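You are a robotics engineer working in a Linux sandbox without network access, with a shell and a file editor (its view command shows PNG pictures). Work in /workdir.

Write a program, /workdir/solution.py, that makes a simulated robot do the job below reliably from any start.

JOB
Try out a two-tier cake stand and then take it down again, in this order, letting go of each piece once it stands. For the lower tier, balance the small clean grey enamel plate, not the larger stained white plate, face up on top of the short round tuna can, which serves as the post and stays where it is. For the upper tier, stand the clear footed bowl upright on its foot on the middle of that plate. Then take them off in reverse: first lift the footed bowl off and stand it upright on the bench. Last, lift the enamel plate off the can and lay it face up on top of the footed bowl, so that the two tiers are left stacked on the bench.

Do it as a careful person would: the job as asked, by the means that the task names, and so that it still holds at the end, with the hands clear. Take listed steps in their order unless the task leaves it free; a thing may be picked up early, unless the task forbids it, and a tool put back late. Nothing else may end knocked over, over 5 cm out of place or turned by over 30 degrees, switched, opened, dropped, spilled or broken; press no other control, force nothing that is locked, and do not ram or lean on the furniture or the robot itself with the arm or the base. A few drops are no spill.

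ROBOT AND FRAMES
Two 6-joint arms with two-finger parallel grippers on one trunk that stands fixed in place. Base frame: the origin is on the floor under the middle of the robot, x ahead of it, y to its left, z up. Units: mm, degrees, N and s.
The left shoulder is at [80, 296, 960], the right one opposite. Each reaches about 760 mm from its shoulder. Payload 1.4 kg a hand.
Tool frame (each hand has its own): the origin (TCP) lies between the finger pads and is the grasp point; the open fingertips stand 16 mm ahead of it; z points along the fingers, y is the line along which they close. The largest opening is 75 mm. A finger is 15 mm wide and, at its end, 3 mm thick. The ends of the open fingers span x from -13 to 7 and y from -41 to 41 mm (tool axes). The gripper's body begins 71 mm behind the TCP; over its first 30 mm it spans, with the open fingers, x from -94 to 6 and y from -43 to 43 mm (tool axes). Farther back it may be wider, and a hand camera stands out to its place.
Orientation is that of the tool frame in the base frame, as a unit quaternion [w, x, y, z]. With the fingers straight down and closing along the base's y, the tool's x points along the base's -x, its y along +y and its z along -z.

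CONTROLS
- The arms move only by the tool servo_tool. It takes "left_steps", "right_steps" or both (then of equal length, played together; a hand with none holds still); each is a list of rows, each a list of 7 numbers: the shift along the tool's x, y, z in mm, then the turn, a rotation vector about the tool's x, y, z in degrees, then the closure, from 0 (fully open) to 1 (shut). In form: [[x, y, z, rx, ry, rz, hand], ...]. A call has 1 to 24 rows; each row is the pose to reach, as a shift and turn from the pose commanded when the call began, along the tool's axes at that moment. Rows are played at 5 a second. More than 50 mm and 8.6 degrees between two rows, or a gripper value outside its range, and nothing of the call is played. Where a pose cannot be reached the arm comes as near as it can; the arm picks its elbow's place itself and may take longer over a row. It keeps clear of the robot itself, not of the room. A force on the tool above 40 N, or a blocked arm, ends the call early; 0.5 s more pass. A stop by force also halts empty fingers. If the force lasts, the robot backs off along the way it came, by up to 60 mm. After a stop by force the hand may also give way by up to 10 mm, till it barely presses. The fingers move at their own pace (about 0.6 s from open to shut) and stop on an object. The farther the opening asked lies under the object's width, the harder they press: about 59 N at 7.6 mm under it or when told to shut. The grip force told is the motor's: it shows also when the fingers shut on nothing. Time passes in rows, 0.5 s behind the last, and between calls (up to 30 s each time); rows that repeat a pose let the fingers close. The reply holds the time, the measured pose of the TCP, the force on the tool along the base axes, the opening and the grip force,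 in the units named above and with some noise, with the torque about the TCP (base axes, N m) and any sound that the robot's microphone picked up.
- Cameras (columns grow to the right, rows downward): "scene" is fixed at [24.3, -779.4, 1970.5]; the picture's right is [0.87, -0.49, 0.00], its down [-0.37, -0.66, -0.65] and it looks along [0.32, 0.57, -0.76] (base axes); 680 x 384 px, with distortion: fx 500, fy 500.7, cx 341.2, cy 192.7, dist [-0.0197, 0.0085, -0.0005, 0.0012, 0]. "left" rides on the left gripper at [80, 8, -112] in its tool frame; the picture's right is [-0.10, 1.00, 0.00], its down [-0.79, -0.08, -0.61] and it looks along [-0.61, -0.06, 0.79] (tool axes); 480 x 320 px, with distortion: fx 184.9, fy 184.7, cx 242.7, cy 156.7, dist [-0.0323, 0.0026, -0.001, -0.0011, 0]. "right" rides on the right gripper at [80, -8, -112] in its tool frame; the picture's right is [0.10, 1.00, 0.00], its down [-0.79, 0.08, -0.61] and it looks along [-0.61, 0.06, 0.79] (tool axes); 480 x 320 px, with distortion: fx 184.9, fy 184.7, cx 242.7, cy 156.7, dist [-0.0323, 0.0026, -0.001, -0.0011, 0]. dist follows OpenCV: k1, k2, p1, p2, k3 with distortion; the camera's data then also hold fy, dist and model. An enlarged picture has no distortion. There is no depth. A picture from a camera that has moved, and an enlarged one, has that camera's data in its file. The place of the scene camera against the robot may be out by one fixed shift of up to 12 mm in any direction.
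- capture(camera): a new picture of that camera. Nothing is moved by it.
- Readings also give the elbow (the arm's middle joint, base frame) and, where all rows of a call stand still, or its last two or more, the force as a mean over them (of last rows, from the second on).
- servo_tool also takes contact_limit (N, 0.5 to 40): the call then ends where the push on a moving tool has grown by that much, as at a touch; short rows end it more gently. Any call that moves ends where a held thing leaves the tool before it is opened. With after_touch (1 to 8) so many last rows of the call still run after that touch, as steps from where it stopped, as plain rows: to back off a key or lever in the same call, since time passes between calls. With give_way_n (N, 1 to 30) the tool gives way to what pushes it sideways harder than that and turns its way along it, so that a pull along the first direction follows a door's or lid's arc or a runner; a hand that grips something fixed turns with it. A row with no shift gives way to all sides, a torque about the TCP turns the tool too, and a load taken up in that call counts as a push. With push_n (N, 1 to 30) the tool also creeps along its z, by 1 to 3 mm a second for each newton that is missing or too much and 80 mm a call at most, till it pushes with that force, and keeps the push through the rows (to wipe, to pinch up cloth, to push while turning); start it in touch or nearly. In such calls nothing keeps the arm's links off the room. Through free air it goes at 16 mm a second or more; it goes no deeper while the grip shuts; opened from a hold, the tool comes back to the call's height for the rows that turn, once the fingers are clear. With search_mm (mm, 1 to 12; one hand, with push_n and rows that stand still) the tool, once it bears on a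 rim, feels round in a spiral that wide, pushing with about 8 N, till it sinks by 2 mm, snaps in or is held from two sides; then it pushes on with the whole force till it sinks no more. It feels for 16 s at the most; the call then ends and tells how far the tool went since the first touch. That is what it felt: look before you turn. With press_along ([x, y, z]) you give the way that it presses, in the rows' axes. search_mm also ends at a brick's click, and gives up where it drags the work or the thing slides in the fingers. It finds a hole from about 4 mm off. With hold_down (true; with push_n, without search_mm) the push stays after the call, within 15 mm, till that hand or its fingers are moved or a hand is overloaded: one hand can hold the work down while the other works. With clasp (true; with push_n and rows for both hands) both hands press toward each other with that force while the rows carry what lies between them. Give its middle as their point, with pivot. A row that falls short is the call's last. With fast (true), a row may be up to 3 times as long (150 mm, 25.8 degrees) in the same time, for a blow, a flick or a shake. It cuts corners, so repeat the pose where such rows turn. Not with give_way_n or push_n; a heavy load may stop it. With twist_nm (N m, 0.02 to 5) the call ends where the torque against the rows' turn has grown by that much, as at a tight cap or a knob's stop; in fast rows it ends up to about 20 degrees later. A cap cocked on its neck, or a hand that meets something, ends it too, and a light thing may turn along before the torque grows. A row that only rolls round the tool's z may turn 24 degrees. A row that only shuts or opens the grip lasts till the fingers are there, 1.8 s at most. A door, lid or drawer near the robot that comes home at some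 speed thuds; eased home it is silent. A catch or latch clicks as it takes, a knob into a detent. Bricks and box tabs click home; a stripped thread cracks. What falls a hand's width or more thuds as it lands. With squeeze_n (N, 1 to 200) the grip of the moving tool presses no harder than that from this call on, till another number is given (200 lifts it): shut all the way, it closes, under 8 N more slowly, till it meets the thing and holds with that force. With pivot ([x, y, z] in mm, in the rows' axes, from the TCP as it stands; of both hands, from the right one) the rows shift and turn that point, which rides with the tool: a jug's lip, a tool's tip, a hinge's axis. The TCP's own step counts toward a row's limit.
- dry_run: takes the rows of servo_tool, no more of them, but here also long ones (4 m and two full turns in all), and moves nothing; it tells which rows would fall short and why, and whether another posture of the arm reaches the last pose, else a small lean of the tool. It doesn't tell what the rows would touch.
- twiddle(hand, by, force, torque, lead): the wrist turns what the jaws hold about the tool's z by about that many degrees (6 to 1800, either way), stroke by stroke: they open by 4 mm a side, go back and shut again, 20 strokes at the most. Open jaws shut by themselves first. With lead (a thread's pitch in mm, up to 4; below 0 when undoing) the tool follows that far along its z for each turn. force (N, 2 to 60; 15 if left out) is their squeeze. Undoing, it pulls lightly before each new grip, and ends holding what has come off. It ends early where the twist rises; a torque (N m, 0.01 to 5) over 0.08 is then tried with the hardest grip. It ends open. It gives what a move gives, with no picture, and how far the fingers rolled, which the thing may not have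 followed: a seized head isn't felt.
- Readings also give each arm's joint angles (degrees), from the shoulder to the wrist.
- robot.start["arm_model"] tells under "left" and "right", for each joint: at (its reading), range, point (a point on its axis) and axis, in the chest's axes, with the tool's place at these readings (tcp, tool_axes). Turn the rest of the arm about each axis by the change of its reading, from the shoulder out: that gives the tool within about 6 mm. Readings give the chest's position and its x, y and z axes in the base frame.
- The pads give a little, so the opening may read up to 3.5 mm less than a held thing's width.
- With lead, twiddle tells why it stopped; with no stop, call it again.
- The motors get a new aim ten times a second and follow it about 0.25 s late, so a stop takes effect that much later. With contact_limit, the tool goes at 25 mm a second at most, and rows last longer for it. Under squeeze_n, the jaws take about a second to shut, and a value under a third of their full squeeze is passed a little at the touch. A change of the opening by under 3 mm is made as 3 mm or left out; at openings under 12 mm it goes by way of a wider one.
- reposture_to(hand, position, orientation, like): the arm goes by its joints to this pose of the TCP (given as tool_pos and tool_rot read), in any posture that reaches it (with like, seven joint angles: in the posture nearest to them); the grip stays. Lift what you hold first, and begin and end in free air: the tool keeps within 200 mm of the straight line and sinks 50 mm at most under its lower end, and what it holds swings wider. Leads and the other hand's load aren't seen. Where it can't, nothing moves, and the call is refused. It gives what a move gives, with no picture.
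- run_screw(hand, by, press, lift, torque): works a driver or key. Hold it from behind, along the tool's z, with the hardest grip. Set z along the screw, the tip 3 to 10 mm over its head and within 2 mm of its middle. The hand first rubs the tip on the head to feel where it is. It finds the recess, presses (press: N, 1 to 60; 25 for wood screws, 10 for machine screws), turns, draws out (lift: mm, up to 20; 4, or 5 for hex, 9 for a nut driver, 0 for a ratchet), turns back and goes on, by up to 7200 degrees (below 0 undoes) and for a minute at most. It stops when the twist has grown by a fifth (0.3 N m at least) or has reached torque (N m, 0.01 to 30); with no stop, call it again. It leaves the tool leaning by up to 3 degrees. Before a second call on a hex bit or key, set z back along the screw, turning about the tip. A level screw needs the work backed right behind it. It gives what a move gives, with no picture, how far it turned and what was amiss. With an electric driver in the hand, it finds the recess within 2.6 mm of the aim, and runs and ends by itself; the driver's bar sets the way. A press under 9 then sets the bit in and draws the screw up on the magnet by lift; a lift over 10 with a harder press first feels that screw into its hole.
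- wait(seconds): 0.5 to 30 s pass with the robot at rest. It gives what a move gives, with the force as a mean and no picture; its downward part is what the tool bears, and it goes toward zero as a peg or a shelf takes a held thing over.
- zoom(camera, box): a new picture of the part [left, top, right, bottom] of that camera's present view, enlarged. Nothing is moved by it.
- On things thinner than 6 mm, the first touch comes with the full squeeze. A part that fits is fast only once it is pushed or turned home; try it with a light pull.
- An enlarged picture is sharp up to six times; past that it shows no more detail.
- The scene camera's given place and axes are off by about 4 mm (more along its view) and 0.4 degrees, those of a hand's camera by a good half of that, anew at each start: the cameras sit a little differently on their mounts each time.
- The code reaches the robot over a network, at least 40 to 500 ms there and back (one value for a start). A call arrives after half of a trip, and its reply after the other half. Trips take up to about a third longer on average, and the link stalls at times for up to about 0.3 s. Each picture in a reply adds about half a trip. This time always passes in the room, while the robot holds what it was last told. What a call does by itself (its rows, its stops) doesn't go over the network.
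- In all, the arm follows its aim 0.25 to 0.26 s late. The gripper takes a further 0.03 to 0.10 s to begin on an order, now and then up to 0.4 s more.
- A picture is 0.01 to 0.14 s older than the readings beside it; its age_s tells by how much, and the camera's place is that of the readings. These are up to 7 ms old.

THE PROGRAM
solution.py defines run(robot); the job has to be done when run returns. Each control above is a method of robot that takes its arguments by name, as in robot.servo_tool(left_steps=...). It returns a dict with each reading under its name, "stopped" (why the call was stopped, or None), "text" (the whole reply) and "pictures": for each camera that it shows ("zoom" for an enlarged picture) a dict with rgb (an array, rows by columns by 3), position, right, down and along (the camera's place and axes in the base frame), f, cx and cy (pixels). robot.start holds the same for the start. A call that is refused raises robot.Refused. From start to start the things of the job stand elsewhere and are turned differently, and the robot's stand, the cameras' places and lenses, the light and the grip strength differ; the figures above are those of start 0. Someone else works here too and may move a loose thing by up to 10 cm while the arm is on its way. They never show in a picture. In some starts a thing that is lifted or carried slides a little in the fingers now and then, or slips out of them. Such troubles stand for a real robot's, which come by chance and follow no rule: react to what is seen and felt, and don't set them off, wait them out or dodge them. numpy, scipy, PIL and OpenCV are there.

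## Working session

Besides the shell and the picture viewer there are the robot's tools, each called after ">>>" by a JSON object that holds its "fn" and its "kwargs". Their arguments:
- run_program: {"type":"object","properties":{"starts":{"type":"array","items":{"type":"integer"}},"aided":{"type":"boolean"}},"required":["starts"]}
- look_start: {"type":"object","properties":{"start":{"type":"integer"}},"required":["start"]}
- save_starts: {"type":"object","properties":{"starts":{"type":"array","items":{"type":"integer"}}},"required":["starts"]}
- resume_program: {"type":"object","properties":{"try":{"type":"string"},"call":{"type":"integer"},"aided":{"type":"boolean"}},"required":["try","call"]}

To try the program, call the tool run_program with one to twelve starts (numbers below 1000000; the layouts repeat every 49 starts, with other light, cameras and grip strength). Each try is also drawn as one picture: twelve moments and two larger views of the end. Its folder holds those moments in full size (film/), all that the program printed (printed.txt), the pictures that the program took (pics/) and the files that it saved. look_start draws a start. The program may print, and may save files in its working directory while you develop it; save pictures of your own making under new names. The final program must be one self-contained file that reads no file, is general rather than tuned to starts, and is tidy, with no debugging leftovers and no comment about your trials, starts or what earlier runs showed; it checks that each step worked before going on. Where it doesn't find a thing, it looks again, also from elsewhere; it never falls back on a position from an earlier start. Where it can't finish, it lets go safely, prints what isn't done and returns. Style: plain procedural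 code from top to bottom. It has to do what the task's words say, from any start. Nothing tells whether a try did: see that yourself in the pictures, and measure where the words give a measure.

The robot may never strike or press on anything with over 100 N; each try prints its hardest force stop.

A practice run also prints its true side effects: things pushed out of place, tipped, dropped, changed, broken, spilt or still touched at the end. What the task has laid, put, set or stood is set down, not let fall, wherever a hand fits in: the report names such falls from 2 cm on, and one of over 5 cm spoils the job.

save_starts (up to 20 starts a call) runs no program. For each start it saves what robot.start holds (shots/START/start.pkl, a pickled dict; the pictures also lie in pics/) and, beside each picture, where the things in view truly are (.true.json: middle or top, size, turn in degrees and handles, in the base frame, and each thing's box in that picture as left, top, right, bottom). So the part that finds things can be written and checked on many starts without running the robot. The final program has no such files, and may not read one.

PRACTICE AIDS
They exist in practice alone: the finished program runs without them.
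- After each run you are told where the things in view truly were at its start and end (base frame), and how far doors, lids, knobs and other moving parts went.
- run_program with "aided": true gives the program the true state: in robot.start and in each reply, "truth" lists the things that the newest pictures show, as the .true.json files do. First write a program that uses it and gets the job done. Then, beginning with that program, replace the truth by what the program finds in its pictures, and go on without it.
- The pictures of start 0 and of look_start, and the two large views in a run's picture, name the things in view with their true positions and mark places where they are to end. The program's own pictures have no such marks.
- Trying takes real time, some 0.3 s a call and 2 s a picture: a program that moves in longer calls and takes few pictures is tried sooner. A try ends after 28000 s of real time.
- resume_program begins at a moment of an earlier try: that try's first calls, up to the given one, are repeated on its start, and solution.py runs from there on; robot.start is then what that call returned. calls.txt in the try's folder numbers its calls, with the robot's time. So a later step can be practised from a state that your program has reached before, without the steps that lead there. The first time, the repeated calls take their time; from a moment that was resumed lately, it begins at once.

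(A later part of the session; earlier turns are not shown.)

```bash
cd /workdir && cat src/d_see.py src/e_plan.py
```

```text
# ---------------------------------------------------------------- seeing

def project(picture, points):
    local = (points - picture["position"]) @ np.array([picture["right"], picture["down"], picture["along"]]).T
    depth = np.maximum(local[..., 2], 1.0)
    x, y = local[..., 0] / depth, local[..., 1] / depth
    if "dist" in picture:
        k1, k2, p1, p2, _ = picture["dist"]
        r2 = np.minimum(x * x + y * y, 4)
        scale = 1 + r2 * (k1 + r2 * k2)
        x, y = x * scale + 2 * p1 * x * y + p2 * (r2 + 2 * x * x), y * scale + p1 * (r2 + 2 * y * y) + 2 * p2 * x * y
    return picture["cx"] + picture["f"] * x, picture["cy"] + picture.get("fy", picture["f"]) * y


def hide(picture, points):
    """Mark the pixels that something opaque with these corners covers."""
    corners = cv2.convexHull(np.column_stack(project(picture, points)).astype(np.int32))
    cv2.fillConvexPoly(picture["hidden"], corners, 1)
    cv2.polylines(picture["hidden"], [corners], True, 1, 7)


def hide_own_hand(picture, hand, size):
    p, rot = measured(hand)
    finger = [(8, -1, 17), (8, 4, 17), (-14, -1, 17), (-14, 4, 17), (8, -1, -68), (8, 21, -55), (8, 21, -68),
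              (-90, -1, -60), (-90, 21, -60)]
    parts = [[(x, y, z) for x in (7, -94) for y in (43, -43) for z in (-68, -100)]]
    parts += [[(x, side * (opening(hand) / 2 + y), z) for x, y, z in finger] for side in (1, -1)]
    picture["hidden"] = np.pad(np.zeros(np.subtract(size, 6), np.uint8), 3, constant_values=1)
    for part in parts:
        hide(picture, p + np.array(part) @ rot.T)


def view_from(hand):
    """The data of a hand's camera where it is now, without a picture."""
    p, rot = measured(hand)
    place, axes = camera_mount(hand)
    view = dict(state.lens[hand], position=p + rot @ place, **dict(zip(("right", "down", "along"), axes @ rot.T)))
    hide_own_hand(view, hand, (320, 480))
    return view


def in_sight(picture, points):
    """Which points the picture can show."""
    u, v = project(picture, points)
    rows, columns = picture["hidden"].shape
    return picture["hidden"][np.clip(v, 0, rows - 1).astype(int), np.clip(u, 0, columns - 1).astype(int)] == 0


def edge_maps(rgb, hidden):
    """Edge strength (0 to 1) for each edge direction, against the local contrast, at three sharpnesses."""
    image = np.log(rgb.astype(np.float32) + 25)
    y, x = np.mgrid[-7:8, -7:8].astype(np.float32)
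    strength = []
    for a in np.arange(EDGE_DIRECTIONS) * np.pi / EDGE_DIRECTIONS:
        along, across = x * np.cos(a) + y * np.sin(a), y * np.cos(a) - x * np.sin(a)
        kernel = across * np.exp(-across ** 2 / 1.62 - along ** 2 / 18)
        strength.append(np.sqrt((cv2.filter2D(image, -1, kernel / np.abs(kernel).sum()) ** 2).mean(2)))
    strength = np.array(strength)
    usual = cv2.GaussianBlur(strength.mean(0), (0, 0), 3) + 2 * np.percentile(strength, 25) + 0.0005
    edges = np.maximum(strength - 0.7 * np.roll(strength, EDGE_DIRECTIONS // 2, 0), 0) / usual
    edges = np.tanh((edges / 2) ** 2).astype(np.float32)
    edges[:, hidden > 0] = 0.15
    maps = [np.array([cv2.GaussianBlur(e, (0, 0), 0.6) for e in edges])]
    edges = np.maximum(edges, 0.8 * np.maximum(np.roll(edges, 1, 0), np.roll(edges, -1, 0)))
    for radius in (1, 3):
        disc = cv2.getStructuringElement(cv2.MORPH_ELLIPSE, (2 * radius + 1, 2 * radius + 1))
        maps.append(np.array([cv2.GaussianBlur(cv2.dilate(e, disc), (0, 0), 0.4 + 0.5 * radius) for e in edges]))
    return maps


def take_picture(hand, around=None):
    """A picture from a hand's camera, enlarged around some points if they are given."""
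    if around is None:
        picture = take_readings(state.robot.capture(camera=hand))["pictures"][hand]
    else:
        view = view_from(hand)
        u, v = project(view, around)
        u, v = np.clip(u, 0, 480), np.clip(v, 0, 320)
        finest = 2 * 80 * view["f"] / (PIXELS_PER_MM * np.linalg.norm(around.mean(0) - view["position"]))
        half = int(np.clip(max(np.ptp(u) / 3, np.ptp(v) / 2, finest), 28, 160)) // 2
        u = int(np.clip((u.min() + u.max()) / 2, 3 * half, 480 - 3 * half))
        v = int(np.clip((v.min() + v.max()) / 2, 2 * half, 320 - 2 * half))
        reply = state.robot.zoom(camera=hand, box=[u - 3 * half, v - 2 * half, u + 3 * half, v + 2 * half])
        picture = take_readings(reply)["pictures"]["zoom"]
    picture = {key: np.array(value) if isinstance(value, list) else value for key, value in picture.items()}
    hide_own_hand(picture, hand, picture["rgb"].shape[:2])
    return dict(picture, hand=hand, edges=edge_maps(picture["rgb"], picture["hidden"]))


def hull_points(thing, base, axis=UP, margin=0):
    """Points on a cylinder around a thing."""
    shape = SHAPES[thing]
    ring = [(shape.radius + margin) * heading(bearing) for bearing in range(0, 360, 30)]
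    points = [point + z * UP for z in (-margin, shape.height + margin) for point in ring]
    return base + np.array(points) @ tilt_onto(UP, axis).T


def outline(thing, bases, axes, eye):
    """Points and tangents of a thing's edges as seen from the eye, for many poses at once."""
    shape = SHAPES[thing]
    high = ((eye - bases) * axes).sum(1, keepdims=True)
    toward = eye - bases - high * axes
    far = np.linalg.norm(toward, axis=1, keepdims=True)
    parts = []
    for radius, z, roundness, first, last, count in shape.rings:
        t = np.radians(first + (last - first) * (np.arange(count) + 0.5) / count)
        t = np.r_[t, -t] + 0 * far
        out, up = far * np.cos(t) - radius, high - z
        graze = np.arctan2(up, out) - np.arccos(np.clip(abs(roundness) / np.hypot(out, up), 0, 1)) * np.sign(roundness)
        r = radius + abs(roundness) * np.cos(graze)
        parts.append((r * np.cos(t), r * np.sin(t), z + abs(roundness) * np.sin(graze), -np.sin(t), np.cos(t), 0 * t))
    for r0, z0, r1, z1 in shape.flanks:
        z, flare = np.arange(z0 + 2, z1, 4), (r1 - r0) / (z1 - z0)
        r = r0 + flare * (z - z0)
        graze = np.arccos(np.clip((r + flare * (high - z)) / far, -1, 1))
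        for t in (graze, -graze):
            parts.append((r * np.cos(t), r * np.sin(t), z + 0 * t, flare * np.cos(t), flare * np.sin(t), 1 + 0 * t))
    values = np.stack([np.concatenate(column, 1) for column in zip(*parts)], -1)
    frame = np.stack([toward / far, np.cross(axes, toward / far), axes], 1)
    return bases[:, None] + values[..., :3] @ frame, values[..., 3:] @ frame


def outline_pixels(picture, thing, bases, axes):
    """Column, row and edge direction of each outline point, for many poses at once."""
    points, tangents = outline(thing, bases, axes, picture["position"])
    (u, v), (u_next, v_next) = project(picture, points), project(picture, points + 0.5 * tangents)
    direction = np.round(np.arctan2(v_next - v, u_next - u) * EDGE_DIRECTIONS / np.pi).astype(int) % EDGE_DIRECTIONS
    rows, columns = picture["hidden"].shape
    return np.clip(u, 0, columns - 1.001), np.clip(v, 0, rows - 1.001), direction


def edge_support(picture, thing, bases, axes, blur):
    """For each pose and outline point, how much of an edge the picture has there."""
    u, v, direction = outline_pixels(picture, thing, bases, axes)
    rows, columns = picture["hidden"].shape
    index = (direction * rows + v.astype(int)) * columns + u.astype(int)
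    u, v, edges = u % 1, v % 1, picture["edges"][blur].ravel()
    return ((edges[index] * (1 - u) + edges[index + 1] * u) * (1 - v)
            + (edges[index + columns] * (1 - u) + edges[index + columns + 1] * u) * v)


def best_slides(picture, thing, bases, axes, counts, reach):
    """For each pose, the slide in the picture (in units of reach pixels) that puts its outline best on edges."""
    stride = int(np.ceil(reach / 15))
    pad = stride * int(np.ceil(reach / stride))
    edges = np.pad(picture["edges"][2], ((0, 0), (pad, pad), (pad, pad)), constant_values=0.15)
    windows = np.lib.stride_tricks.sliding_window_view(edges, (2 * pad + 1, 2 * pad + 1), (1, 2))[..., ::stride, ::stride]
    slides = np.mgrid[-pad:pad + 1:stride, -pad:pad + 1:stride].reshape(2, -1).T[:, ::-1] / reach
    pixels = np.round(outline_pixels(picture, thing, bases, axes)).astype(int)[..., counts]
    return slides[[windows[direction, v, u].sum(0).argmax() for u, v, direction in np.swapaxes(pixels, 0, 1)]]


def visible(picture, thing, base, axis):
    """Which points of a thing's outline the picture can show."""
    return in_sight(picture, outline(thing, base[None], axis[None], picture["position"])[0][0])


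def fit(picture, thing, base, axis, spread, tilt, height=None):
    """The pose near a guess (spread in mm, tilt in degrees) whose outline lies best on the edges.

    The camera leans more than its readings tell, so the thing's own axis has to show which way is up.
    """
    random = np.random.default_rng(0)
    middle, slant = 0.6 * SHAPES[thing].height, state.axis[thing] - UP
    ray = base + middle * axis - picture["position"]
    depth = np.dot(ray, picture["along"])
    moves = spread * np.array([picture["right"], picture["down"], unit(ray)])
    leans = tilt_onto(UP, axis)[:, :2].T * np.radians(tilt)
    counts = visible(picture, thing, base, axis) | (spread > 6)

    def poses(x):
        axes = unit(axis + x[:, 3:] @ leans)
        return base + x[:, :3] @ moves + middle * (axis - axes), axes

    def heights(bases, axes):
        return picture["position"][2] + ((bases - picture["position"]) * unit(axes - slant)).sum(1)

    def score(x, blur):
        bases, axes = poses(x)
        support = edge_support(picture, thing, bases, axes, blur) @ counts / max(counts.sum(), 25)
        off = 0 if height is None else (heights(bases, axes) - height) / 6.5
        return support - 0.008 * ((x ** 2).sum(1) + off ** 2)

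    reach = 2.5 * spread * picture["f"] / max(depth, 60)
    trials = random.normal(size=(int(np.clip(reach * SHAPES[thing].radius / 8, 100, 600)), 5)) * [0, 0, 1, 1, 1]
    trials[:, :2] = 2.5 * best_slides(picture, thing, *poses(trials), counts, reach)
    seeds, results = [], []
    for x in trials[np.argsort(-score(trials, 2))]:
        if len(seeds) < 5 and all(np.linalg.norm(x - seed) > 0.7 for seed in seeds):
            seeds.append(x)
    for mean in seeds:
        cover = np.diag([0.1, 0.1, 0.25, 0.25, 0.25]) ** 2
        for blur in [2] * 2 + [1] * 6 + [0] * 8:
            trials = np.vstack([mean, random.multivariate_normal(mean, cover, 150)])
            best = trials[np.argsort(-score(trials, blur))[:20]]
            cover = 0.3 * cover + 0.7 * (best - mean).T @ (best - mean) / len(best)
            mean = best.mean(0)
        results.append(mean)
    results = np.array(results)
    bases, axes = poses(results[[np.argmax(score(results, 0))]])
    seen = visible(picture, thing, bases[0], axes[0])
    least = (0.6 if spread > 6 else 0.25) * len(seen)
    support = edge_support(picture, thing, bases, axes, 0)[0] @ seen / max(seen.sum(), least)
    return SimpleNamespace(thing=thing, hand=picture["hand"], eye=picture["position"], base=bases[0], axis=axes[0],
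                           up=unit(axes[0] - slant), height=heights(bases, axes)[0], share=seen.mean(), score=support)


def look(hand, thing, base, axis, spread, tilt, height):
    """Enlarge the place where a thing should stand and fit it there; None if it is not seen."""
    picture = take_picture(hand, hull_points(thing, base, axis, 8 + 1.2 * spread))
    seen = fit(picture, thing, base, axis, spread, tilt, height)
    return seen if seen.score > SHAPES[thing].sure and abs(seen.height - height) < 22 else None


def likely_places(picture, thing, low, high, height):
    """The best bases and axes for a thing that stands at a height between two corners, for any pitch of the camera."""
    eye = picture["position"]
    rays = np.mgrid[low[0]:high[0]:8, low[1]:high[1]:8, height:height + 1].reshape(3, -1).T - eye
    rays = rays[np.linalg.norm(rays[:, :2], axis=1) < 620]
    if not len(rays):
        return []
    pitches = [turn(np.radians(pitch) * heading(bearing_of(picture["along"]) + 90)) for pitch in (-5, -2.5, 0, 2.5, 5)]
    poses = np.concatenate([np.stack([eye + rays @ m.T, m @ state.axis[thing] + 0 * rays], 1) for m in pitches])
    parts = np.array_split(poses, len(poses) // 2000 + 1)
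    scores = np.concatenate([edge_support(picture, thing, part[:, 0], part[:, 1], 2).mean(1) for part in parts])
    found = []
    for base, axis in poses[np.argsort(-scores)[:1500]]:
        if len(found) < 6 and all(np.linalg.norm(base - other) > 40 for other, _ in found):
            found.append((base, axis))
    return found


def search(hand, thing, middle, extent):
    """Find a thing that stands within some distance of a place, at that height, and note where it is."""
    picture, height = take_picture(hand), middle[2]
    guesses = [fit(picture, thing, base, axis, 12, 3, height)
               for base, axis in likely_places(picture, thing, middle - extent, middle + extent, height)]
    guesses = [guess for guess in guesses if abs(guess.height - height) < 25]
    for guess in sorted(guesses, key=lambda g: min(flat_distance(g.base, middle), 100) / 1500 - g.score)[:3]:
        seen = look(hand, thing, guess.base, guess.axis, 10, 3, height)
        if seen:
            state.place[thing] = true_place(seen, height)
            return seen
    return None


def true_place(seen, height):
    """Where a seen thing stands, with the camera's error in pitch taken out by its known height."""
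    ray = seen.base - seen.eye
    far = np.sqrt(max(np.dot(ray, ray) - (height - seen.eye[2]) ** 2, 0))
    return np.r_[(seen.eye + far * heading(bearing_of(ray)))[:2], height]


def watch(thing, below, offset, axis=UP, spread=8):
    """Offset and axis of a thing from its support, near a guess, by the camera that has seen the support."""
    lean = tilt_onto(UP, below.axis)
    base, axis = below.base + lean @ offset, lean @ axis
    around = [hull_points(below.thing, below.base, below.axis, 8), hull_points(thing, base, axis, 1.5 * spread)]
    picture = take_picture(below.hand, np.vstack(around))
    above = fit(picture, thing, base, axis, spread, min(spread / 2, 4.5 if thing == "plate" else 7))
    if above.score < SHAPES[thing].sure:
        raise Trouble(f"the {thing} is not to be seen over the {below.thing}")
    if thing == "plate":
        hide(picture, np.vstack([hull_points("plate", above.base, above.axis)[12:], above.base - 22 * above.axis]))
    again = fit(picture, below.thing, below.base, below.axis, 3, 0.7)
    if again.share > 0.4 and again.score < 0.7 * SHAPES[below.thing].sure:
        raise Trouble(f"the {below.thing} is not where it was")
    return lean.T @ (above.base - below.base), lean.T @ above.axis


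# ---------------------------------------------------------------- planning

def grip_poses(thing, base, grip, bearing, dip=0):
    """Tool poses at a thing that dips away from the hand: pinching its rim, clear of it, and near and far to look.

    The fingers lie along a chord of the bowl's rim; they have to be square to it, or they jam half shut.
    """
    ahead = heading(bearing)
    if thing == "plate":
        rots = [tool_axes(sloped(bearing, grip.slope), grip.side * UP)] * 4
        pinch = PLATE_TOP * UP - 79 * ahead
        clear = pinch - 38 * rots[0][:, 2]
        places = [pinch, clear, clear, pinch - 45 * ahead + 90 * UP]
    else:
        out = bearing + 90 * grip.side
        wall = sloped(out, -82)
        rots = [tool_axes(ahead * np.cos(slope) - wall * np.sin(slope), grip.side * sloped(out, 8))
                for slope in np.radians([grip.slope] * 3 + [max(grip.slope, 42)])]
        half_chord = 11 / np.tan(np.radians(grip.slope)) + 8
        pinch = (87.3 - half_chord ** 2 / 350) * heading(out) + 157 * UP - 18 * wall + (half_chord - 12) * ahead
        clear = pinch + 48 * wall - 30 * ahead
        places = [pinch, clear, clear - (half_chord + 15) * ahead, clear - (half_chord + 80) * ahead + 10 * UP]
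    lean = tilt_onto(UP, sloped(bearing, dip - 90))
    return [(base + lean @ p, lean @ rot) for p, rot in zip(places, rots)]


def carry_height(thing, start, goal):
    """The height of a thing's base at which it clears all that stands along its way."""
    way = np.linspace(start, goal, 20)
    tops = [base[2] + SHAPES[other].height for other, base in standing(thing)
            if min(flat_distance(base, point) for point in way) < SHAPES[other].radius + SHAPES[thing].radius - 15]
    return max([start[2], goal[2], *tops]) + 40


def bearing_merits(hand, thing, base, grip, height, dip=0):
    """For each of BEARINGS, how well the hand can take or leave a thing at a place."""
    poses = []
    for bearing in BEARINGS:
        poses += grip_poses(thing, base, grip, bearing, dip)[:2 if dip else 4]
        poses += grip_poses(thing, np.r_[base[:2], height], grip, bearing, dip)[:1]
    things = [(other, place) for other, place in standing(thing) if flat_distance(place, base) > 60]
    merits = ease(hand, poses, things, (), BENCH - 50).reshape(len(BEARINGS), -1).min(1)
    if dip:
        merits = np.min([np.roll(merits, steps) for steps in range(-2, 3)], 0)
    return merits - 0.002 * np.abs(BEARINGS - bearing_of(base - arm_root(hand)))


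def plan_move(thing, start, goals, dip=0):
    """Choose the hand, grip and bearing for taking a thing so that it can be left at one of some goals, or None."""
    plans = []
    for goal, hand, side, slope in product(goals, SIDE, (1, -1), SHAPES[thing].slopes):
        grip, height = SimpleNamespace(side=side, slope=slope), carry_height(thing, start, goal)
        take, leave = np.meshgrid(bearing_merits(hand, thing, start, grip, height),
                                  bearing_merits(hand, thing, goal, grip, height, dip), indexing="ij")
        merit = np.minimum(take, leave) + 0.2 * (take + leave) - 0.001 * np.abs(BEARINGS[:, None] - BEARINGS)
        if thing == "bowl":
            merit += 0.2 * (BEARINGS[:, None] + 90 * side == state.last_pinch)
        bearings = BEARINGS[list(np.unravel_index(np.argmax(merit), merit.shape))]
        way = zip(np.linspace(np.r_[start[:2], height], np.r_[goal[:2], height], 6), np.linspace(*bearings, 6))
        worst = ease(hand, [grip_poses(thing, base, grip, bearing)[0] for base, bearing in way], [], (), BENCH - 50).min()
        if min(worst, np.minimum(take, leave).max()) > -0.15:
            merit = merit.max() + 0.2 * worst - 0.02 * (SHAPES[thing].slopes[0] - slope) - abs(goal[1]) / 1500
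            plans.append(SimpleNamespace(merit=merit, hand=hand, grip=grip, bearing=bearings[0],
                                         thing=thing, start=start, goal=goal, dip=dip, troubles=0))
    return max(plans, key=lambda plan: plan.merit, default=None)


def free_spots(thing):
    """Places on the front of the bench, where the things were found, that are clear of the other two."""
    spots = [np.array([state.row, y, BENCH]) for y in range(-360, 361, 30)]
    return [spot for spot in spots if all(flat_distance(spot, place) > 205 for _, place in standing(thing))]


def plan_to_bench(thing):
    """A plan for standing a thing on a free spot, with the hand that holds it if one does."""
    plan, spots = state.held, free_spots(thing)
    if not plan:
        return plan_move(thing, state.place[thing], spots)
    plan.dip = 0
    plan.goal = max(spots, key=lambda spot: min(bearing_merits(plan.hand, thing, spot, plan.grip, BENCH + 60).max(), 0.4)
                    - flat_distance(spot, state.place[thing]) / 1000)
    return plan


def plan_relay(thing, goal, dip):
    """The merit of the best way to a goal by way of a free spot, and the plan for its first half."""
    onward = [plan_move(thing, spot, [goal], dip) for spot in free_spots(thing)]
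    relays = [(plan_move(thing, state.place[thing], [plan.start]), plan) for plan in onward if plan]
    merits = [(min(first.merit, second.merit), first) for first, second in relays if first]
    return max(merits, key=lambda pair: pair[0], default=(-np.inf, None))


def aimed_pose(hand, target, bearing, slope, distance, roll, aside):
    """The tool pose whose camera sees a target from a direction, in the part of the picture free of fingers."""
    ray = sloped(bearing, slope)
    rot = turn(np.radians(roll) * ray) @ tool_axes(ray, heading(bearing + 90)) @ turn(np.radians([aside, 0, 0]))
    rot = rot @ turn(np.radians([0, 14, 0]))
    return target - distance * ray - rot @ camera_mount(hand)[0], rot


def plan_watch(plan):
    """A pose from which the other hand's camera has a free view of a thing that comes down on its support."""
    hand, high = OTHER[plan.hand], state.place[plan.thing]
    target = plan.goal + SHAPES[plan.thing].height / 2 * UP
    work = [state.command[plan.hand], *grip_poses(plan.thing, plan.goal, plan.grip, plan.bearing, plan.dip)[1::-1]]
    busy = [balls_of(plan.hand, pose) for pose in work]
    views = np.array([(bearing, slope, distance, roll, aside) for bearing in range(-120, 121, 15)
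                      for slope in (22, 29, 36, 43) for distance in (300, 360, 430, 500)
                      for roll in (-80, -40, 0, 40, 80) for aside in (-22, 0, 22)], float)
    poses = [aimed_pose(hand, target, *view) for view in views]
    rays = np.array([sloped(*view[:2]) for view in views])
    blockers = [(ball, radius + 45) for ball, radius in zip(busy[-1], BALL_RADII) if flat_distance(ball, target) > 120]
    if "bowl" not in (plan.thing, plan.support):
        blockers.append((state.place["bowl"] + 100 * UP, 120))
    free = np.ones(len(views))
    for middle, radius in blockers:
        along = np.clip(rays @ (target - middle), 0, views[:, 2])
        free = np.minimum(free, (np.linalg.norm(target - along[:, None] * rays - middle, axis=1) - radius) / 60)
    points = np.vstack([hull_points(plan.thing, high), hull_points(plan.thing, plan.goal),
                        hull_points(plan.support, state.place[plan.support])])
    p_now, rot_now = measured(hand)
    framed = in_sight(view_from(hand), np.array([p_now + (points - p) @ rot @ rot_now.T for p, rot in poses])).mean(1)
    eases = ease(hand, poses, standing(), busy)
    merits = (np.minimum(2 * eases, 1.2) + 0.6 * free + 1.5 * framed
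              - np.abs(views[:, 1:4] - [24, 0, 0]) @ [0.01, 0.003, 0.001])
    if plan.thing == "plate":
        to_eye = unit(target - views[:, 2:3] * rays - high - 10 * UP)
        merits += 6 * np.minimum(np.minimum(to_eye[:, 2], to_eye @ sloped(plan.bearing, plan.dip - 90)) - 0.3, 0)
    best = np.argmax(np.where(eases > 0, merits, -np.inf))
    if eases[best] <= 0:
        raise Trouble(f"the {hand} hand has nowhere to watch from")
    return poses[best]
```

```bash
cd /workdir && cat src/f_job.py
```

```text
# ---------------------------------------------------------------- the parts of a move

def free_hands():
    return [hand for hand in SIDE if not state.held or state.held.hand != hand]


def locate(thing):
    """Look for a thing near its last place, else all over the bench, from one viewpoint after another."""
    regions = [(np.array([(BENCH_FRONT + BENCH_BACK) / 2, 0, BENCH]), np.array([190, 540, 0]))]
    side = -1 if thing == "bowl" else 1
    if thing in state.place:
        regions.insert(0, (state.place[thing], 130))
        side = state.place[thing][1]
    hands = sorted(free_hands(), key=lambda hand: -side * SIDE[hand])
    for region, (place, bearing, slope), hand in product(regions, VIEWPOINTS, hands):
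        with suppress(Trouble):
            travel(hand, *camera_pose(hand, np.multiply(place, [1, SIDE[hand], 1]), bearing * SIDE[hand], slope))
            seen = search(hand, thing, *region)
            if seen:
                return seen
    if thing not in state.place:
        raise Trouble(f"the {thing} is nowhere to be seen")
    return None


def sight(hand, thing):
    """Find a thing anew from where the hand is; it must not be far from its known place."""
    place = state.place[thing]
    seen = search(hand, thing, place, 130)
    if not seen or flat_distance(state.place[thing], place) > 50:
        raise Trouble(f"the {thing} is not where it was")
    return seen


def poses_at(plan, seen):
    """The base of a seen thing and the grip poses at it, as the hand must read them, given how it truly leans."""
    level, here = tilt_onto(seen.up, UP), measured(plan.hand)[0]
    base, slant = here + level @ (seen.base - here), tilt_onto(UP, state.axis[plan.thing])
    poses = grip_poses(plan.thing, np.zeros(3), plan.grip, plan.bearing)
    return base, [(base + slant @ p, level.T @ slant @ rot) for p, rot in poses]


def look_again(plan, seen, stand_off):
    """Go to one of the grip poses and see the thing from there."""
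    base, poses = poses_at(plan, seen)
    reach(plan.hand, *poses[stand_off], tries=2)
    here = measured(plan.hand)[0]
    seen = look(plan.hand, plan.thing, here + tilt_onto(UP, seen.up) @ (base - here), seen.axis, 6, 1.5, plan.start[2])
    if not seen:
        raise Trouble(f"the {plan.thing} is not where it was")
    return seen


def take(plan):
    """Pinch a thing by its rim, unless it is held already."""
    hand, thing = plan.hand, plan.thing
    park(OTHER[hand])
    if state.held:
        return
    travel(hand, *grip_poses(thing, plan.start, plan.grip, plan.bearing)[3])
    set_opening(hand, SHAPES[thing].opening)
    seen = sight(hand, thing)
    if np.linalg.norm(poses_at(plan, seen)[1][3][0] - measured(hand)[0]) > 25:
        seen = look_again(plan, seen, 3)
    base, (pinch, clear, *_) = poses_at(plan, look_again(plan, seen, 2))
    reach(hand, *clear, tries=2)
    reach(hand, *pinch, step=12, tries=2)
    set_opening(hand, 0)
    plan.lever, plan.axis = np.array([base - pinch[0], state.axis[thing]]) @ measured(hand)[1]
    state.held = plan
    check_grip(plan)
    state.axis[thing] = UP


def holds(hand):
    return 1 < opening(hand) < 14


def check_grip(plan):
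    if not holds(plan.hand):
        raise Trouble(f"the {plan.thing} is not between the fingers")


def held_base(plan):
    """Where the base of the held thing should be by the hand's reading."""
    p, rot = measured(plan.hand)
    return p + rot @ plan.lever


def held_axis(plan):
    return measured(plan.hand)[1] @ plan.axis


def carry(plan, goal):
    """Lift the held thing over what stands in the way and take it over a goal."""
    hand, thing, here = plan.hand, plan.thing, held_base(plan)
    height = carry_height(thing, np.r_[here[:2], plan.start[2]], goal)
    merits = bearing_merits(hand, thing, goal, plan.grip, height, plan.dip) - 0.001 * np.abs(BEARINGS - plan.bearing)
    if merits.max() < -0.5:
        raise Trouble(f"the {hand} hand cannot take the {thing} that far")
    shift(hand, max(height + 14 - here[2], 0) * UP, 15)
    check_grip(plan)
    if angle_between(held_axis(plan), UP) > 3:
        correct(plan, np.zeros(3), tilt_onto(held_axis(plan), UP))
    p, rot = state.command[hand]
    lever, swing = rot @ plan.lever, np.radians(BEARINGS[np.argmax(merits)] - plan.bearing)
    way = np.r_[(goal - p - lever)[:2], min(height + 8 - held_base(plan)[2], 0)]
    shares = eased(np.linalg.norm(way) + 150 * abs(swing), 28)
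    send(hand, [(p + lever + s * way - turn(s * swing * UP) @ lever, turn(s * swing * UP) @ rot) for s in shares])
    plan.goal, plan.bearing, state.place[thing] = goal, plan.bearing + np.degrees(swing), held_base(plan)
    check_grip(plan)


def correct(plan, by, rotation):
    """Shift the held thing, and turn it about its base."""
    p, rot = measured(plan.hand)
    lever = rot @ plan.lever
    reach(plan.hand, p + by + lever - rotation @ lever, rotation @ rot, step=10, tries=2)
    check_grip(plan)


def align(plan, offset, axis, aim, aim_axis, within):
    """Bring the held thing from its offset and axis to those aimed at; tell where it has got to."""
    for _ in range(4):
        correct(plan, aim - offset, tilt_onto(axis, aim_axis))
        offset, axis = watch(plan.thing, plan.below, aim, aim_axis)
        if max(flat_distance(offset, aim), abs(offset - aim)[2] / 2, angle_between(axis, aim_axis)) < within:
            break
    return offset, axis


def support_under(thing, base):
    """The thing on which another comes to stand at a place; None for the bench."""
    return next((other for other, place in standing(thing)
                 if (thing, other) in SEAT and place[2] < base[2] - 10 and flat_distance(place, base) < 45), None)


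def let_go(plan, width):
    """Open the fingers and draw the hand back from the thing."""
    pinch, clear = [p for p, _ in grip_poses(plan.thing, np.zeros(3), plan.grip, plan.bearing)[:2]]
    (p, rot), base = measured(plan.hand), held_base(plan)
    support = support_under(plan.thing, base)
    base[2] = state.place[support][2] + SEAT[plan.thing, support] if support else BENCH
    state.held, state.place[plan.thing] = None, base
    set_opening(plan.hand, width)
    if plan.thing == "bowl":
        state.last_pinch = plan.bearing + 90 * plan.grip.side
    glide(plan.hand, p + tilt_onto(UP, sloped(plan.bearing, plan.dip - 90)) @ (clear - pinch), rot, 12)
    shift(plan.hand, 35 * UP)


def stand_on_bench(plan):
    if not plan:
        raise Trouble("no hand can reach far enough")
    take(plan)
    carry(plan, plan.goal)
    shift(plan.hand, (BENCH + 32 - held_base(plan)[2]) * UP, 15)
    lower_till_it_rests(plan.hand, 70)
    check_grip(plan)
    let_go(plan, SHAPES[plan.thing].opening)


def bring_over(thing, support, dip=0):
    """Take a thing and hold it over its support under the eye of the other hand."""
    goal = state.place[support] + SEAT[thing, support] * UP
    plan = state.held or plan_move(thing, state.place[thing], [goal], dip)
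    if not state.held and (not plan or plan.merit < 0.2):
        merit, relay = plan_relay(thing, goal, dip)
        if not plan or merit > plan.merit + 0.5:
            stand_on_bench(relay)
            raise Trouble(f"the {thing} has to change hands on its way to the {support}")
    plan.support = support
    take(plan)
    carry(plan, goal)
    if support == "can":
        shift(plan.hand, 40 * UP, 15)
        state.place[thing] = held_base(plan)
    travel(OTHER[plan.hand], *plan_watch(plan))
    plan.below = sight(OTHER[plan.hand], support)
    return plan, *watch(plan.thing, plan.below, held_base(plan) - state.place[support] - 10 * UP, held_axis(plan), 14)


# ---------------------------------------------------------------- the steps of the job

def plate_on_can():
    """The arm springs forward as the can takes the load, so the plate is aimed a little short.

    A resting plate that seems far too high or low shows that the can is nearer or farther than it looked;
    one that is a little high has its far edge on something else.
    """
    seat = SEAT["plate", "can"] * UP
    plan, offset, axis = bring_over("plate", "can")
    can = plan.below
    for short in (7, 12, 12):
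        align(plan, offset, axis, seat + 18 * UP - short * heading(plan.bearing), UP, 3)
        lower_till_it_rests(plan.hand, 60)
        offset, axis = watch("plate", can, seat, UP, 10)
        gap = offset[2] - seat[2] - SHAPES["can"].radius * np.hypot(*axis[:2])
        if abs(gap) > 8:
            ray = can.base - can.eye
            slide = ray * gap / np.dot(ray, can.axis)
            can.base, offset = can.base + slide, offset - tilt_onto(can.axis, UP) @ slide
        if flat_distance(offset, seat) < 9 and not 4.5 < gap <= 8:
            release_on_seat(plan, offset, 14, 6)
            return
        shift(plan.hand, 32 * UP, 12)
        offset, axis = watch("plate", can, offset + 15 * UP)
    raise Trouble("the plate does not come to rest on the middle of the can")


def bowl_on_plate():
    """A push on its rim would tip the bowl, so it is lowered only until the camera sees it seated."""
    seat = SEAT["bowl", "plate"] * UP
    plan, offset, axis = bring_over("bowl", "plate")
    offset, axis = align(plan, offset, axis, seat + 27 * UP, UP, 5)
    for _ in range(3):
        offset, axis = align(plan, offset, axis, seat + 7 * UP, UP, 2.5)
        correct(plan, (seat[2] - 1 - offset[2]) * UP, np.eye(3))
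        offset, axis = watch("bowl", plan.below, seat, UP, 6)
        if np.linalg.norm(offset - seat) < 5:
            break
    release_on_seat(plan, offset, 10, 8)


def note_on(thing, support, offset, axis):
    state.place[thing] = state.place[support] + np.r_[offset[:2], SEAT[thing, support]]
    state.axis[thing] = axis if angle_between(axis, UP) > 2.5 else UP


def release_on_seat(plan, offset, most_offset, most_tilt):
    """Let go of a thing that has come down on its support, and see that it stands in the middle and upright."""
    thing, support = plan.thing, plan.support
    seat = SEAT[thing, support] * UP
    if offset[2] > seat[2] + 12 or flat_distance(offset, seat) > 1.5 * most_offset:
        raise Trouble(f"the {thing} has not come down on the {support}")
    let_go(plan, 45)
    offset, axis = watch(thing, plan.below, seat)
    note_on(thing, support, offset, axis)
    if flat_distance(offset, seat) > most_offset or angle_between(axis, UP) > most_tilt:
        raise Trouble(f"the {thing} does not stand well on the {support}")


def bowl_on_bench():
    stand_on_bench(plan_to_bench("bowl"))


def wedge(plan, offset, axis, bearing):
    """Turn the dipped plate to a bearing and lower it until it lodges in the mouth of the bowl."""
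    swing, dipped = turn(np.radians(bearing - plan.bearing) * UP), sloped(bearing, DIP - 90)
    aim = 168 * UP - PLATE_TOP * dipped - 2 * heading(bearing)
    if bearing != plan.bearing:
        shift(plan.hand, 40 * UP, 10)
        offset, axis = watch("plate", plan.below, offset + 20 * UP, sloped(plan.bearing, DIP - 90))
        correct(plan, aim + 6 * UP - offset, swing)
        plan.bearing = bearing
        offset, axis = watch("plate", plan.below, aim + 6 * UP, dipped)
    align(plan, offset, axis, aim, dipped, 2.5)
    lower_till_it_rests(plan.hand, 60)
    return watch("plate", plan.below, 148 * UP - PLATE_TOP * dipped, sloped(bearing, DIP - 93))


def plate_on_bowl():
    """Lay the plate into the mouth of the bowl, which is barely wider than the plate.

    The lower finger cannot follow it in, so the plate goes in far edge first, lodges, and is then pressed level.
    The mouth has flats: the near edge passes the rim best at the bearing where the plate lodges highest,
    which is found from three bearings a third of a flat apart.
    """
    plan, offset, axis = bring_over("plate", "bowl", DIP)
    first, dipped = plan.bearing, sloped(plan.bearing, DIP - 90)
    offset, axis = align(plan, offset, axis, 195 * UP - PLATE_TOP * dipped, dipped, 5)
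    wave = 0
    for share in (0, 1 / 3, -1 / 3):
        offset, axis = wedge(plan, offset, axis, first + share * FLAT)
        wave += (offset + PLATE_TOP * axis)[2] * np.exp(2j * np.pi * share)
    best = first + FLAT * np.angle(wave) / (2 * np.pi)
    if abs(best - plan.bearing) > 1.5:
        offset, axis = wedge(plan, offset, axis, best)
    top = offset + PLATE_TOP * axis
    if not 132 < top[2] < 162 or flat_distance(top, np.zeros(3)) > 14:
        raise Trouble("the plate has not lodged in the bowl")
    pinch = measured(plan.hand)
    let_go(plan, 14)
    press_level(plan, pinch, *watch("plate", plan.below, offset, axis))


def press_level(plan, pinch, offset, axis):
    """Press the high edge of the lodged plate down with shut fingers, until they rest on the bowl's rim."""
    set_opening(plan.hand, 0)
    for inward in (-4, -1, 2):
        reach(plan.hand, pinch[0] + 30 * UP + inward * heading(plan.bearing), pinch[1])
        lower_till_it_rests(plan.hand, 70)
        shift(plan.hand, 50 * UP)
        offset, axis = watch("plate", plan.below, (offset + 123 * UP) / 2, unit(axis + UP), 10)
        if angle_between(axis, UP) < 7.5:
            return
    print(f"The plate lies on the bowl, but leans by {angle_between(axis, UP):.0f} degrees.")


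def stands_on(thing, support):
    seat = SEAT.get((thing, support))
    return seat is not None and abs(state.place[thing][2] - state.place[support][2] - seat) < 0.01


def survey(done):
    """Find the things that are not held, and tell how many steps stand as done.

    A thing on the plate or in the bowl may lean, so it is measured against that support.
    """
    if state.row is None:
        for thing in SHAPES:
            locate(thing)
        state.row = min(np.median([place[0] for place in state.place.values()]), 490)
        return done
    held, below = state.held and state.held.thing, None
    for thing in sorted({"plate", "bowl"} - {held}, key=lambda name: (state.place[name][2], name)):
        if below and stands_on(thing, below.thing):
            with suppress(Trouble):
                note_on(thing, below.thing, *watch(thing, below, SEAT[thing, below.thing] * UP, UP, 12))
                continue
        below = locate(thing)
        if state.place[thing][2] == BENCH:
            state.axis[thing] = UP
    if stands_on("plate", "can"):
        state.place["can"] = np.r_[state.place["plate"][:2], BENCH]
    elif done < 2:
        locate("can")
        done = 0
    return 4 if done == 3 and stands_on("plate", "bowl") else done


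def recover():
    """After trouble: lift what is still held, and get the empty hands away from the things."""
    plan = state.held
    if plan and not holds(plan.hand):
        with suppress(Trouble):
            let_go(plan, SHAPES[plan.thing].opening)
    elif plan:
        plan.troubles += 1
        for by in (30 * UP, 20 * UP - 30 * heading(plan.bearing)):
            with suppress(Trouble):
                shift(plan.hand, by, 12)
        state.place[plan.thing] = held_base(plan)
    for hand in free_hands() if state.place else ():
        if clearance(balls_of(hand), standing()) < 10:
            with suppress(Trouble):
                shift(hand, 45 * UP - 25 * measured(hand)[1][:, 2], 12)
        park(hand)


def begin(robot):
    state.robot, state.reading, state.place = robot, {}, {}
    state.held = state.last_pinch = state.row = None
    state.axis = dict.fromkeys(SHAPES, UP)
    take_readings(robot.start)
    state.command = {hand: measured(hand) for hand in SIDE}
    state.closure = {hand: NEARLY_SHUT for hand in SIDE}
    state.lens = {hand: {key: robot.start["pictures"][hand][key] for key in ("f", "fy", "cx", "cy", "dist")}
                  for hand in SIDE}
    for hand in SIDE:
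        with suppress(Trouble):
            leave_start(hand)


def finish():
    """Set down whatever is still held and take both hands away."""
    for _ in range(3):
        with suppress(Trouble):
            recover()
            if not state.held:
                return
            stand_on_bench(plan_to_bench(state.held.thing))


def run(robot):
    steps = [("plate", "can", plate_on_can), ("bowl", "plate", bowl_on_plate),
             ("bowl", "bench", bowl_on_bench), ("plate", "bowl", plate_on_bowl)]
    begin(robot)
    done = troubles = 0
    while done < len(steps) and troubles < 9:
        try:
            recover()
            done = survey(done)
            if done == len(steps):
                break
            thing, _, step = steps[done]
            if state.held and (state.held.thing != thing or state.held.troubles > 2) and step != bowl_on_bench:
                stand_on_bench(plan_to_bench(state.held.thing))
            else:
                step()
                done += 1
        except Trouble as trouble:
            print("Looking again, because", trouble)
            troubles += 1
    finish()
    for thing, support, _ in steps[done:]:
        print(f"Not done: the {thing} on the {support}")
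```

```bash
cd /workdir && cat dev/wrap.py && cat dev/tr.sh dev/res.py dev/ed.py && ls && ls runs 2>/dev/null | tail -20
```

```text
# ======================= DEV WRAPPER
import pickle, traceback, time as _time, builtins
_OUT=open('trace.txt','w')
def print(*a,**k):
    builtins.print(*a,file=_OUT,flush=True)
    if any(w in ' '.join(map(str,a)) for w in ('TROUBLE','STOPPED','Error','calls','Not done','leans','RESULT')): builtins.print(*a)
LOG=[]; TRUTH={}
NAMES={'enamel plate':'plate','can of tuna':'can','footed trifle bowl':'bowl'}
np.set_printoptions(precision=1,suppress=True,linewidth=220)
class _Spy:
    def __init__(s,r): s._r=r; s.start=r.start; s.Refused=r.Refused; s.n=0;s.t0=0; s.note(r.start)
    def note(s,rep):
        s.fresh={NAMES[t['name']]:t for t in rep.get('truth',[]) or [] if t['name'] in NAMES}; TRUTH.update(s.fresh); s.time=rep.get('time')
    def __getattr__(s,k):
        f=getattr(s._r,k)
        def g(**kw):
            rep=f(**kw); s.n+=1; s.note(rep)
            LOG.append(dict(kind='call',n=s.n,name=k,r={a:b for a,b in rep.items() if a not in('pictures','text','truth')},cmd=dict(getattr(state,'command',{})),closure=dict(getattr(state,'closure',{}))))
            if rep.get('stopped'): print('   [%d] STOPPED'%s.n,rep['stopped'])
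            if 'sound' in rep and rep['sound']: print('   [%d] sound'%s.n,rep['sound'])
            return rep
        return g
_take_picture=take_picture
def take_picture(hand,*a,**k):
    p=_take_picture(hand,*a,**k); p['n']=state.robot.n
    LOG.append(dict(kind='pic',n=p['n'],hand=hand,pic={a:b for a,b in p.items() if a not in('edges','hidden')},truth=dict(state.robot.fresh),reading=dict(state.reading),stage=list(STAGE)))
    return p
_fit=fit
def fit(picture,thing,*a,**k):
    s=_fit(picture,thing,*a,**k)
    LOG.append(dict(kind='fit',n=picture['n'],thing=thing,base=s.base,axis=s.axis,score=s.score,args=a))
    return s
STAGE=[]
def _tr(n):
    t=TRUTH.get(n)
    return '' if not t else '%s c%s t%s z%s'%(n,np.array(t['centre']),t['tilt'],t['foot_top_z'][0])
def _trace(name,show):
    f=globals().get(name)
    if f is None: return
    def g(*a,**k):
        STAGE.append(name)
        try:
            out=f(*a,**k)
        except Trouble as e:
            if not getattr(e,'told',0): e.told=1; print('[%d] TROUBLE in'%state.robot.n,'/'.join(STAGE),':',e)
            raise
        finally: STAGE.pop()
        t=show(out,*a,**k)
        if t: print('[%d]'%state.robot.n,name,t)
        return out
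    globals()[name]=g
def _rel(a,b,o):
    if a in state.robot.fresh and b in TRUTH:
        A,B=TRUTH[a],TRUTH[b]; true=np.subtract(A['centre'],B['centre'])+SHAPES[b].height/2*UP-SHAPES[a].height/2*o[1]
        return 'TRUE %s tilt %s err %s'%(true.round(),A['tilt'],(o[0]-true).round())+(' bowlyaw %d'%B['yaw'] if b=='bowl' else '')
    return ''
def _lastfits(k): return ' '.join('%s %.2f'%(e['thing'],e['score']) for e in [e for e in LOG if e['kind']=='fit'][-k:])
_trace('locate',lambda o,t,*a:'%s %s%s | %s | %s'%(t,state.place[t],'' if o else ' NOT FOUND',_lastfits(1),_tr(t)))
_trace('sight',lambda o,h,t,*a:'%s %s %s lean %.1f h %.0f| %.2f | %s'%(h,t,state.place[t],angle_between(o.axis,UP),o.height,o.score,_tr(t)))
_take=take
def take(o):
    if not state.held: print('[%d]'%state.robot.n,'plan_move','%s %s side %d slope %d bearing %s merit %.2f'%(o.thing,o.hand,o.grip.side,o.grip.slope,o.bearing,o.merit))
    _take(o)
def _view(o,p):
    h=OTHER[p.hand];d=p.goal+SHAPES[p.thing].height/2*UP-o[0]-o[1]@camera_mount(h)[0]
    return '%s bearing %.0f slope %.0f dist %.0f'%(h,bearing_of(d),90-angle_between(-unit(d),UP),np.linalg.norm(d))
_trace('plan_watch',_view)
_trace('take',lambda o,p:'w %.1f'%opening(p.hand))
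_trace('carry',lambda o,p,*a:'w %.1f bearing %.0f'%(opening(p.hand),p.bearing)+_peek())
_trace('watch',lambda o,t,b,*a,**k:'%s tilt %.1f | %s | %s'%(o[0],angle_between(o[1],UP),_lastfits(2),_rel(t,b.thing,o)))
_trace('look_again',lambda o,p,*a:'%.2f lean %.1f h %.0f'%(o.score,angle_between(o.axis,UP),o.height))
def _peek():
    if 'bowl_on_bench' not in STAGE or 'truth' not in state.robot.start: return ''
    state.robot.capture(camera='scene'); return ' held %s | %s'%(held_base(state.held),_tr('bowl'))
_trace('lower_till_it_rests',lambda o,h,*a:'z %.1f cmd %.1f'%(measured(h)[0][2],state.command[h][0][2])+_peek())
def _depth(o,p,*a): print('DEPTH',(o[0]+PLATE_TOP*o[1])[2],p.bearing)
_trace('wedge',_depth)
for _n in ('let_go','plate_on_can','bowl_on_plate','bowl_on_bench','plate_on_bowl','align','travel','recover','survey','press_level'): _trace(_n,lambda *a,**k:None)
_run=run
def run(robot):
    try: _run(_Spy(robot))
    except Exception: print(traceback.format_exc() if not isinstance(__import__('sys').exc_info()[1],Trouble) else '')
    finally:
        print('calls',state.robot.n,'time',state.robot.time,'cpu %.0f'%_time.process_time())
        pickle.dump(LOG,open('log.pkl','wb'))
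#!/bin/sh
# compact trace: dev/tr.sh RUN from to
awk -v a=$2 -v b=$3 '{n=$1;gsub(/[][]/,"",n)} n+0>=a&&n+0<=b||/DEPTH/&&p{print;p=1} n+0>b{p=0}' /workdir/runs/$1/trace.txt | sed -e 's/  */ /g;s/\[ /[/g;s/\. /  /g;s/\.\]/]/g;s/  */ /g;s/ tilt / t/g;s/lower_till_it_rests/lower/;s/| plate 0/p/;s/| bowl 0/b/;s/ plate 0\./ p./;s/ bowl 0\./ b./;s/ can 0\./ c./' | grep -v "^Looking" | cut -c1-130
# one line per key event of runs
import sys,glob,re
for pat in sys.argv[1:]:
  for d in sorted(glob.glob(f'/workdir/runs/{pat}*')):
    T=open(d+'/trace.txt').read().split('\n');out=[]
    def tv(l):
        m=re.search(r'TRUE \[(.*?)\] tilt (\d+) err \[(.*?)\]',l)
        if m: return 'true(%s)t%s e(%s)'%(','.join(x.rstrip('.') for x in m[1].split()),m[2],','.join(x.rstrip('.') for x in m[3].split()))
        m=re.search(r'watch \[(.*?)\] tilt ([\d.]+)',l)
        return 'seen(%s)t%s'%(','.join('%.0f'%float(x) for x in m[1].split()),m[2]) if m else '?'
    for i,l in enumerate(T):
        if 'plan_move' in l: w=l.split();out.append('\n  %s %s %s%s/%s'%(w[0],w[2],w[3][0],w[5],w[7]))
        elif ' take w' in l or ' carry w' in l: out.append('w'+l.split()[3])
        elif 'TROUBLE' in l: out.append('!'+l.split()[0]+l.split(' in ')[1].split(' ')[0].split('/')[-1])
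        elif 'DEPTH' in l: out.append('D%.1f@%.0f'%(float(l.split()[1]),float(l.split()[2]))+(re.sub(r'true\(.*?,.*?,(.*?)\)t(\d+).*',r'(\1,t\2)',tv(T[i-1])) if 'TRUE' in T[i-1] else ''))
        elif 'lower_till' in l and 'bowl c' in l: out.append('bench '+l.split('] ')[-1].split()[0])
        elif ' watch ' in l and (i+1==len(T) or not any(k in T[i+1] for k in(' watch ','lower_till','DEPTH'))): out.append(tv(l))
    print(d.split('/')[-1],' '.join(out))
import os
os.chdir('/workdir')
def sub(f,a,b):
    s=open(f).read(); assert a in s,(f,a); open(f,'w').write(s.replace(a,b))
def redef(f,name,new):
    s=open(f).read(); a=s.index('def '+name+'('); b=s.find('\n\n\n',a)
    b=len(s.rstrip('\n')) if b<0 else b
    open(f,'w').write(s[:a]+new.strip('\n')+s[b:] if new.strip() else s[:a]+s[b+3:])
build.sh
dev
pics
runs
shots
solution.py
src
start0
view
032_start3
032_start35
033_start26
033_start35
033_start46
033_start9
034_start26
034_start35
034_start46
034_start9
035_start10
035_start12
035_start20
035_start23
035_start32
035_start35
035_start46
035_start47
036_start12
037_start12
```

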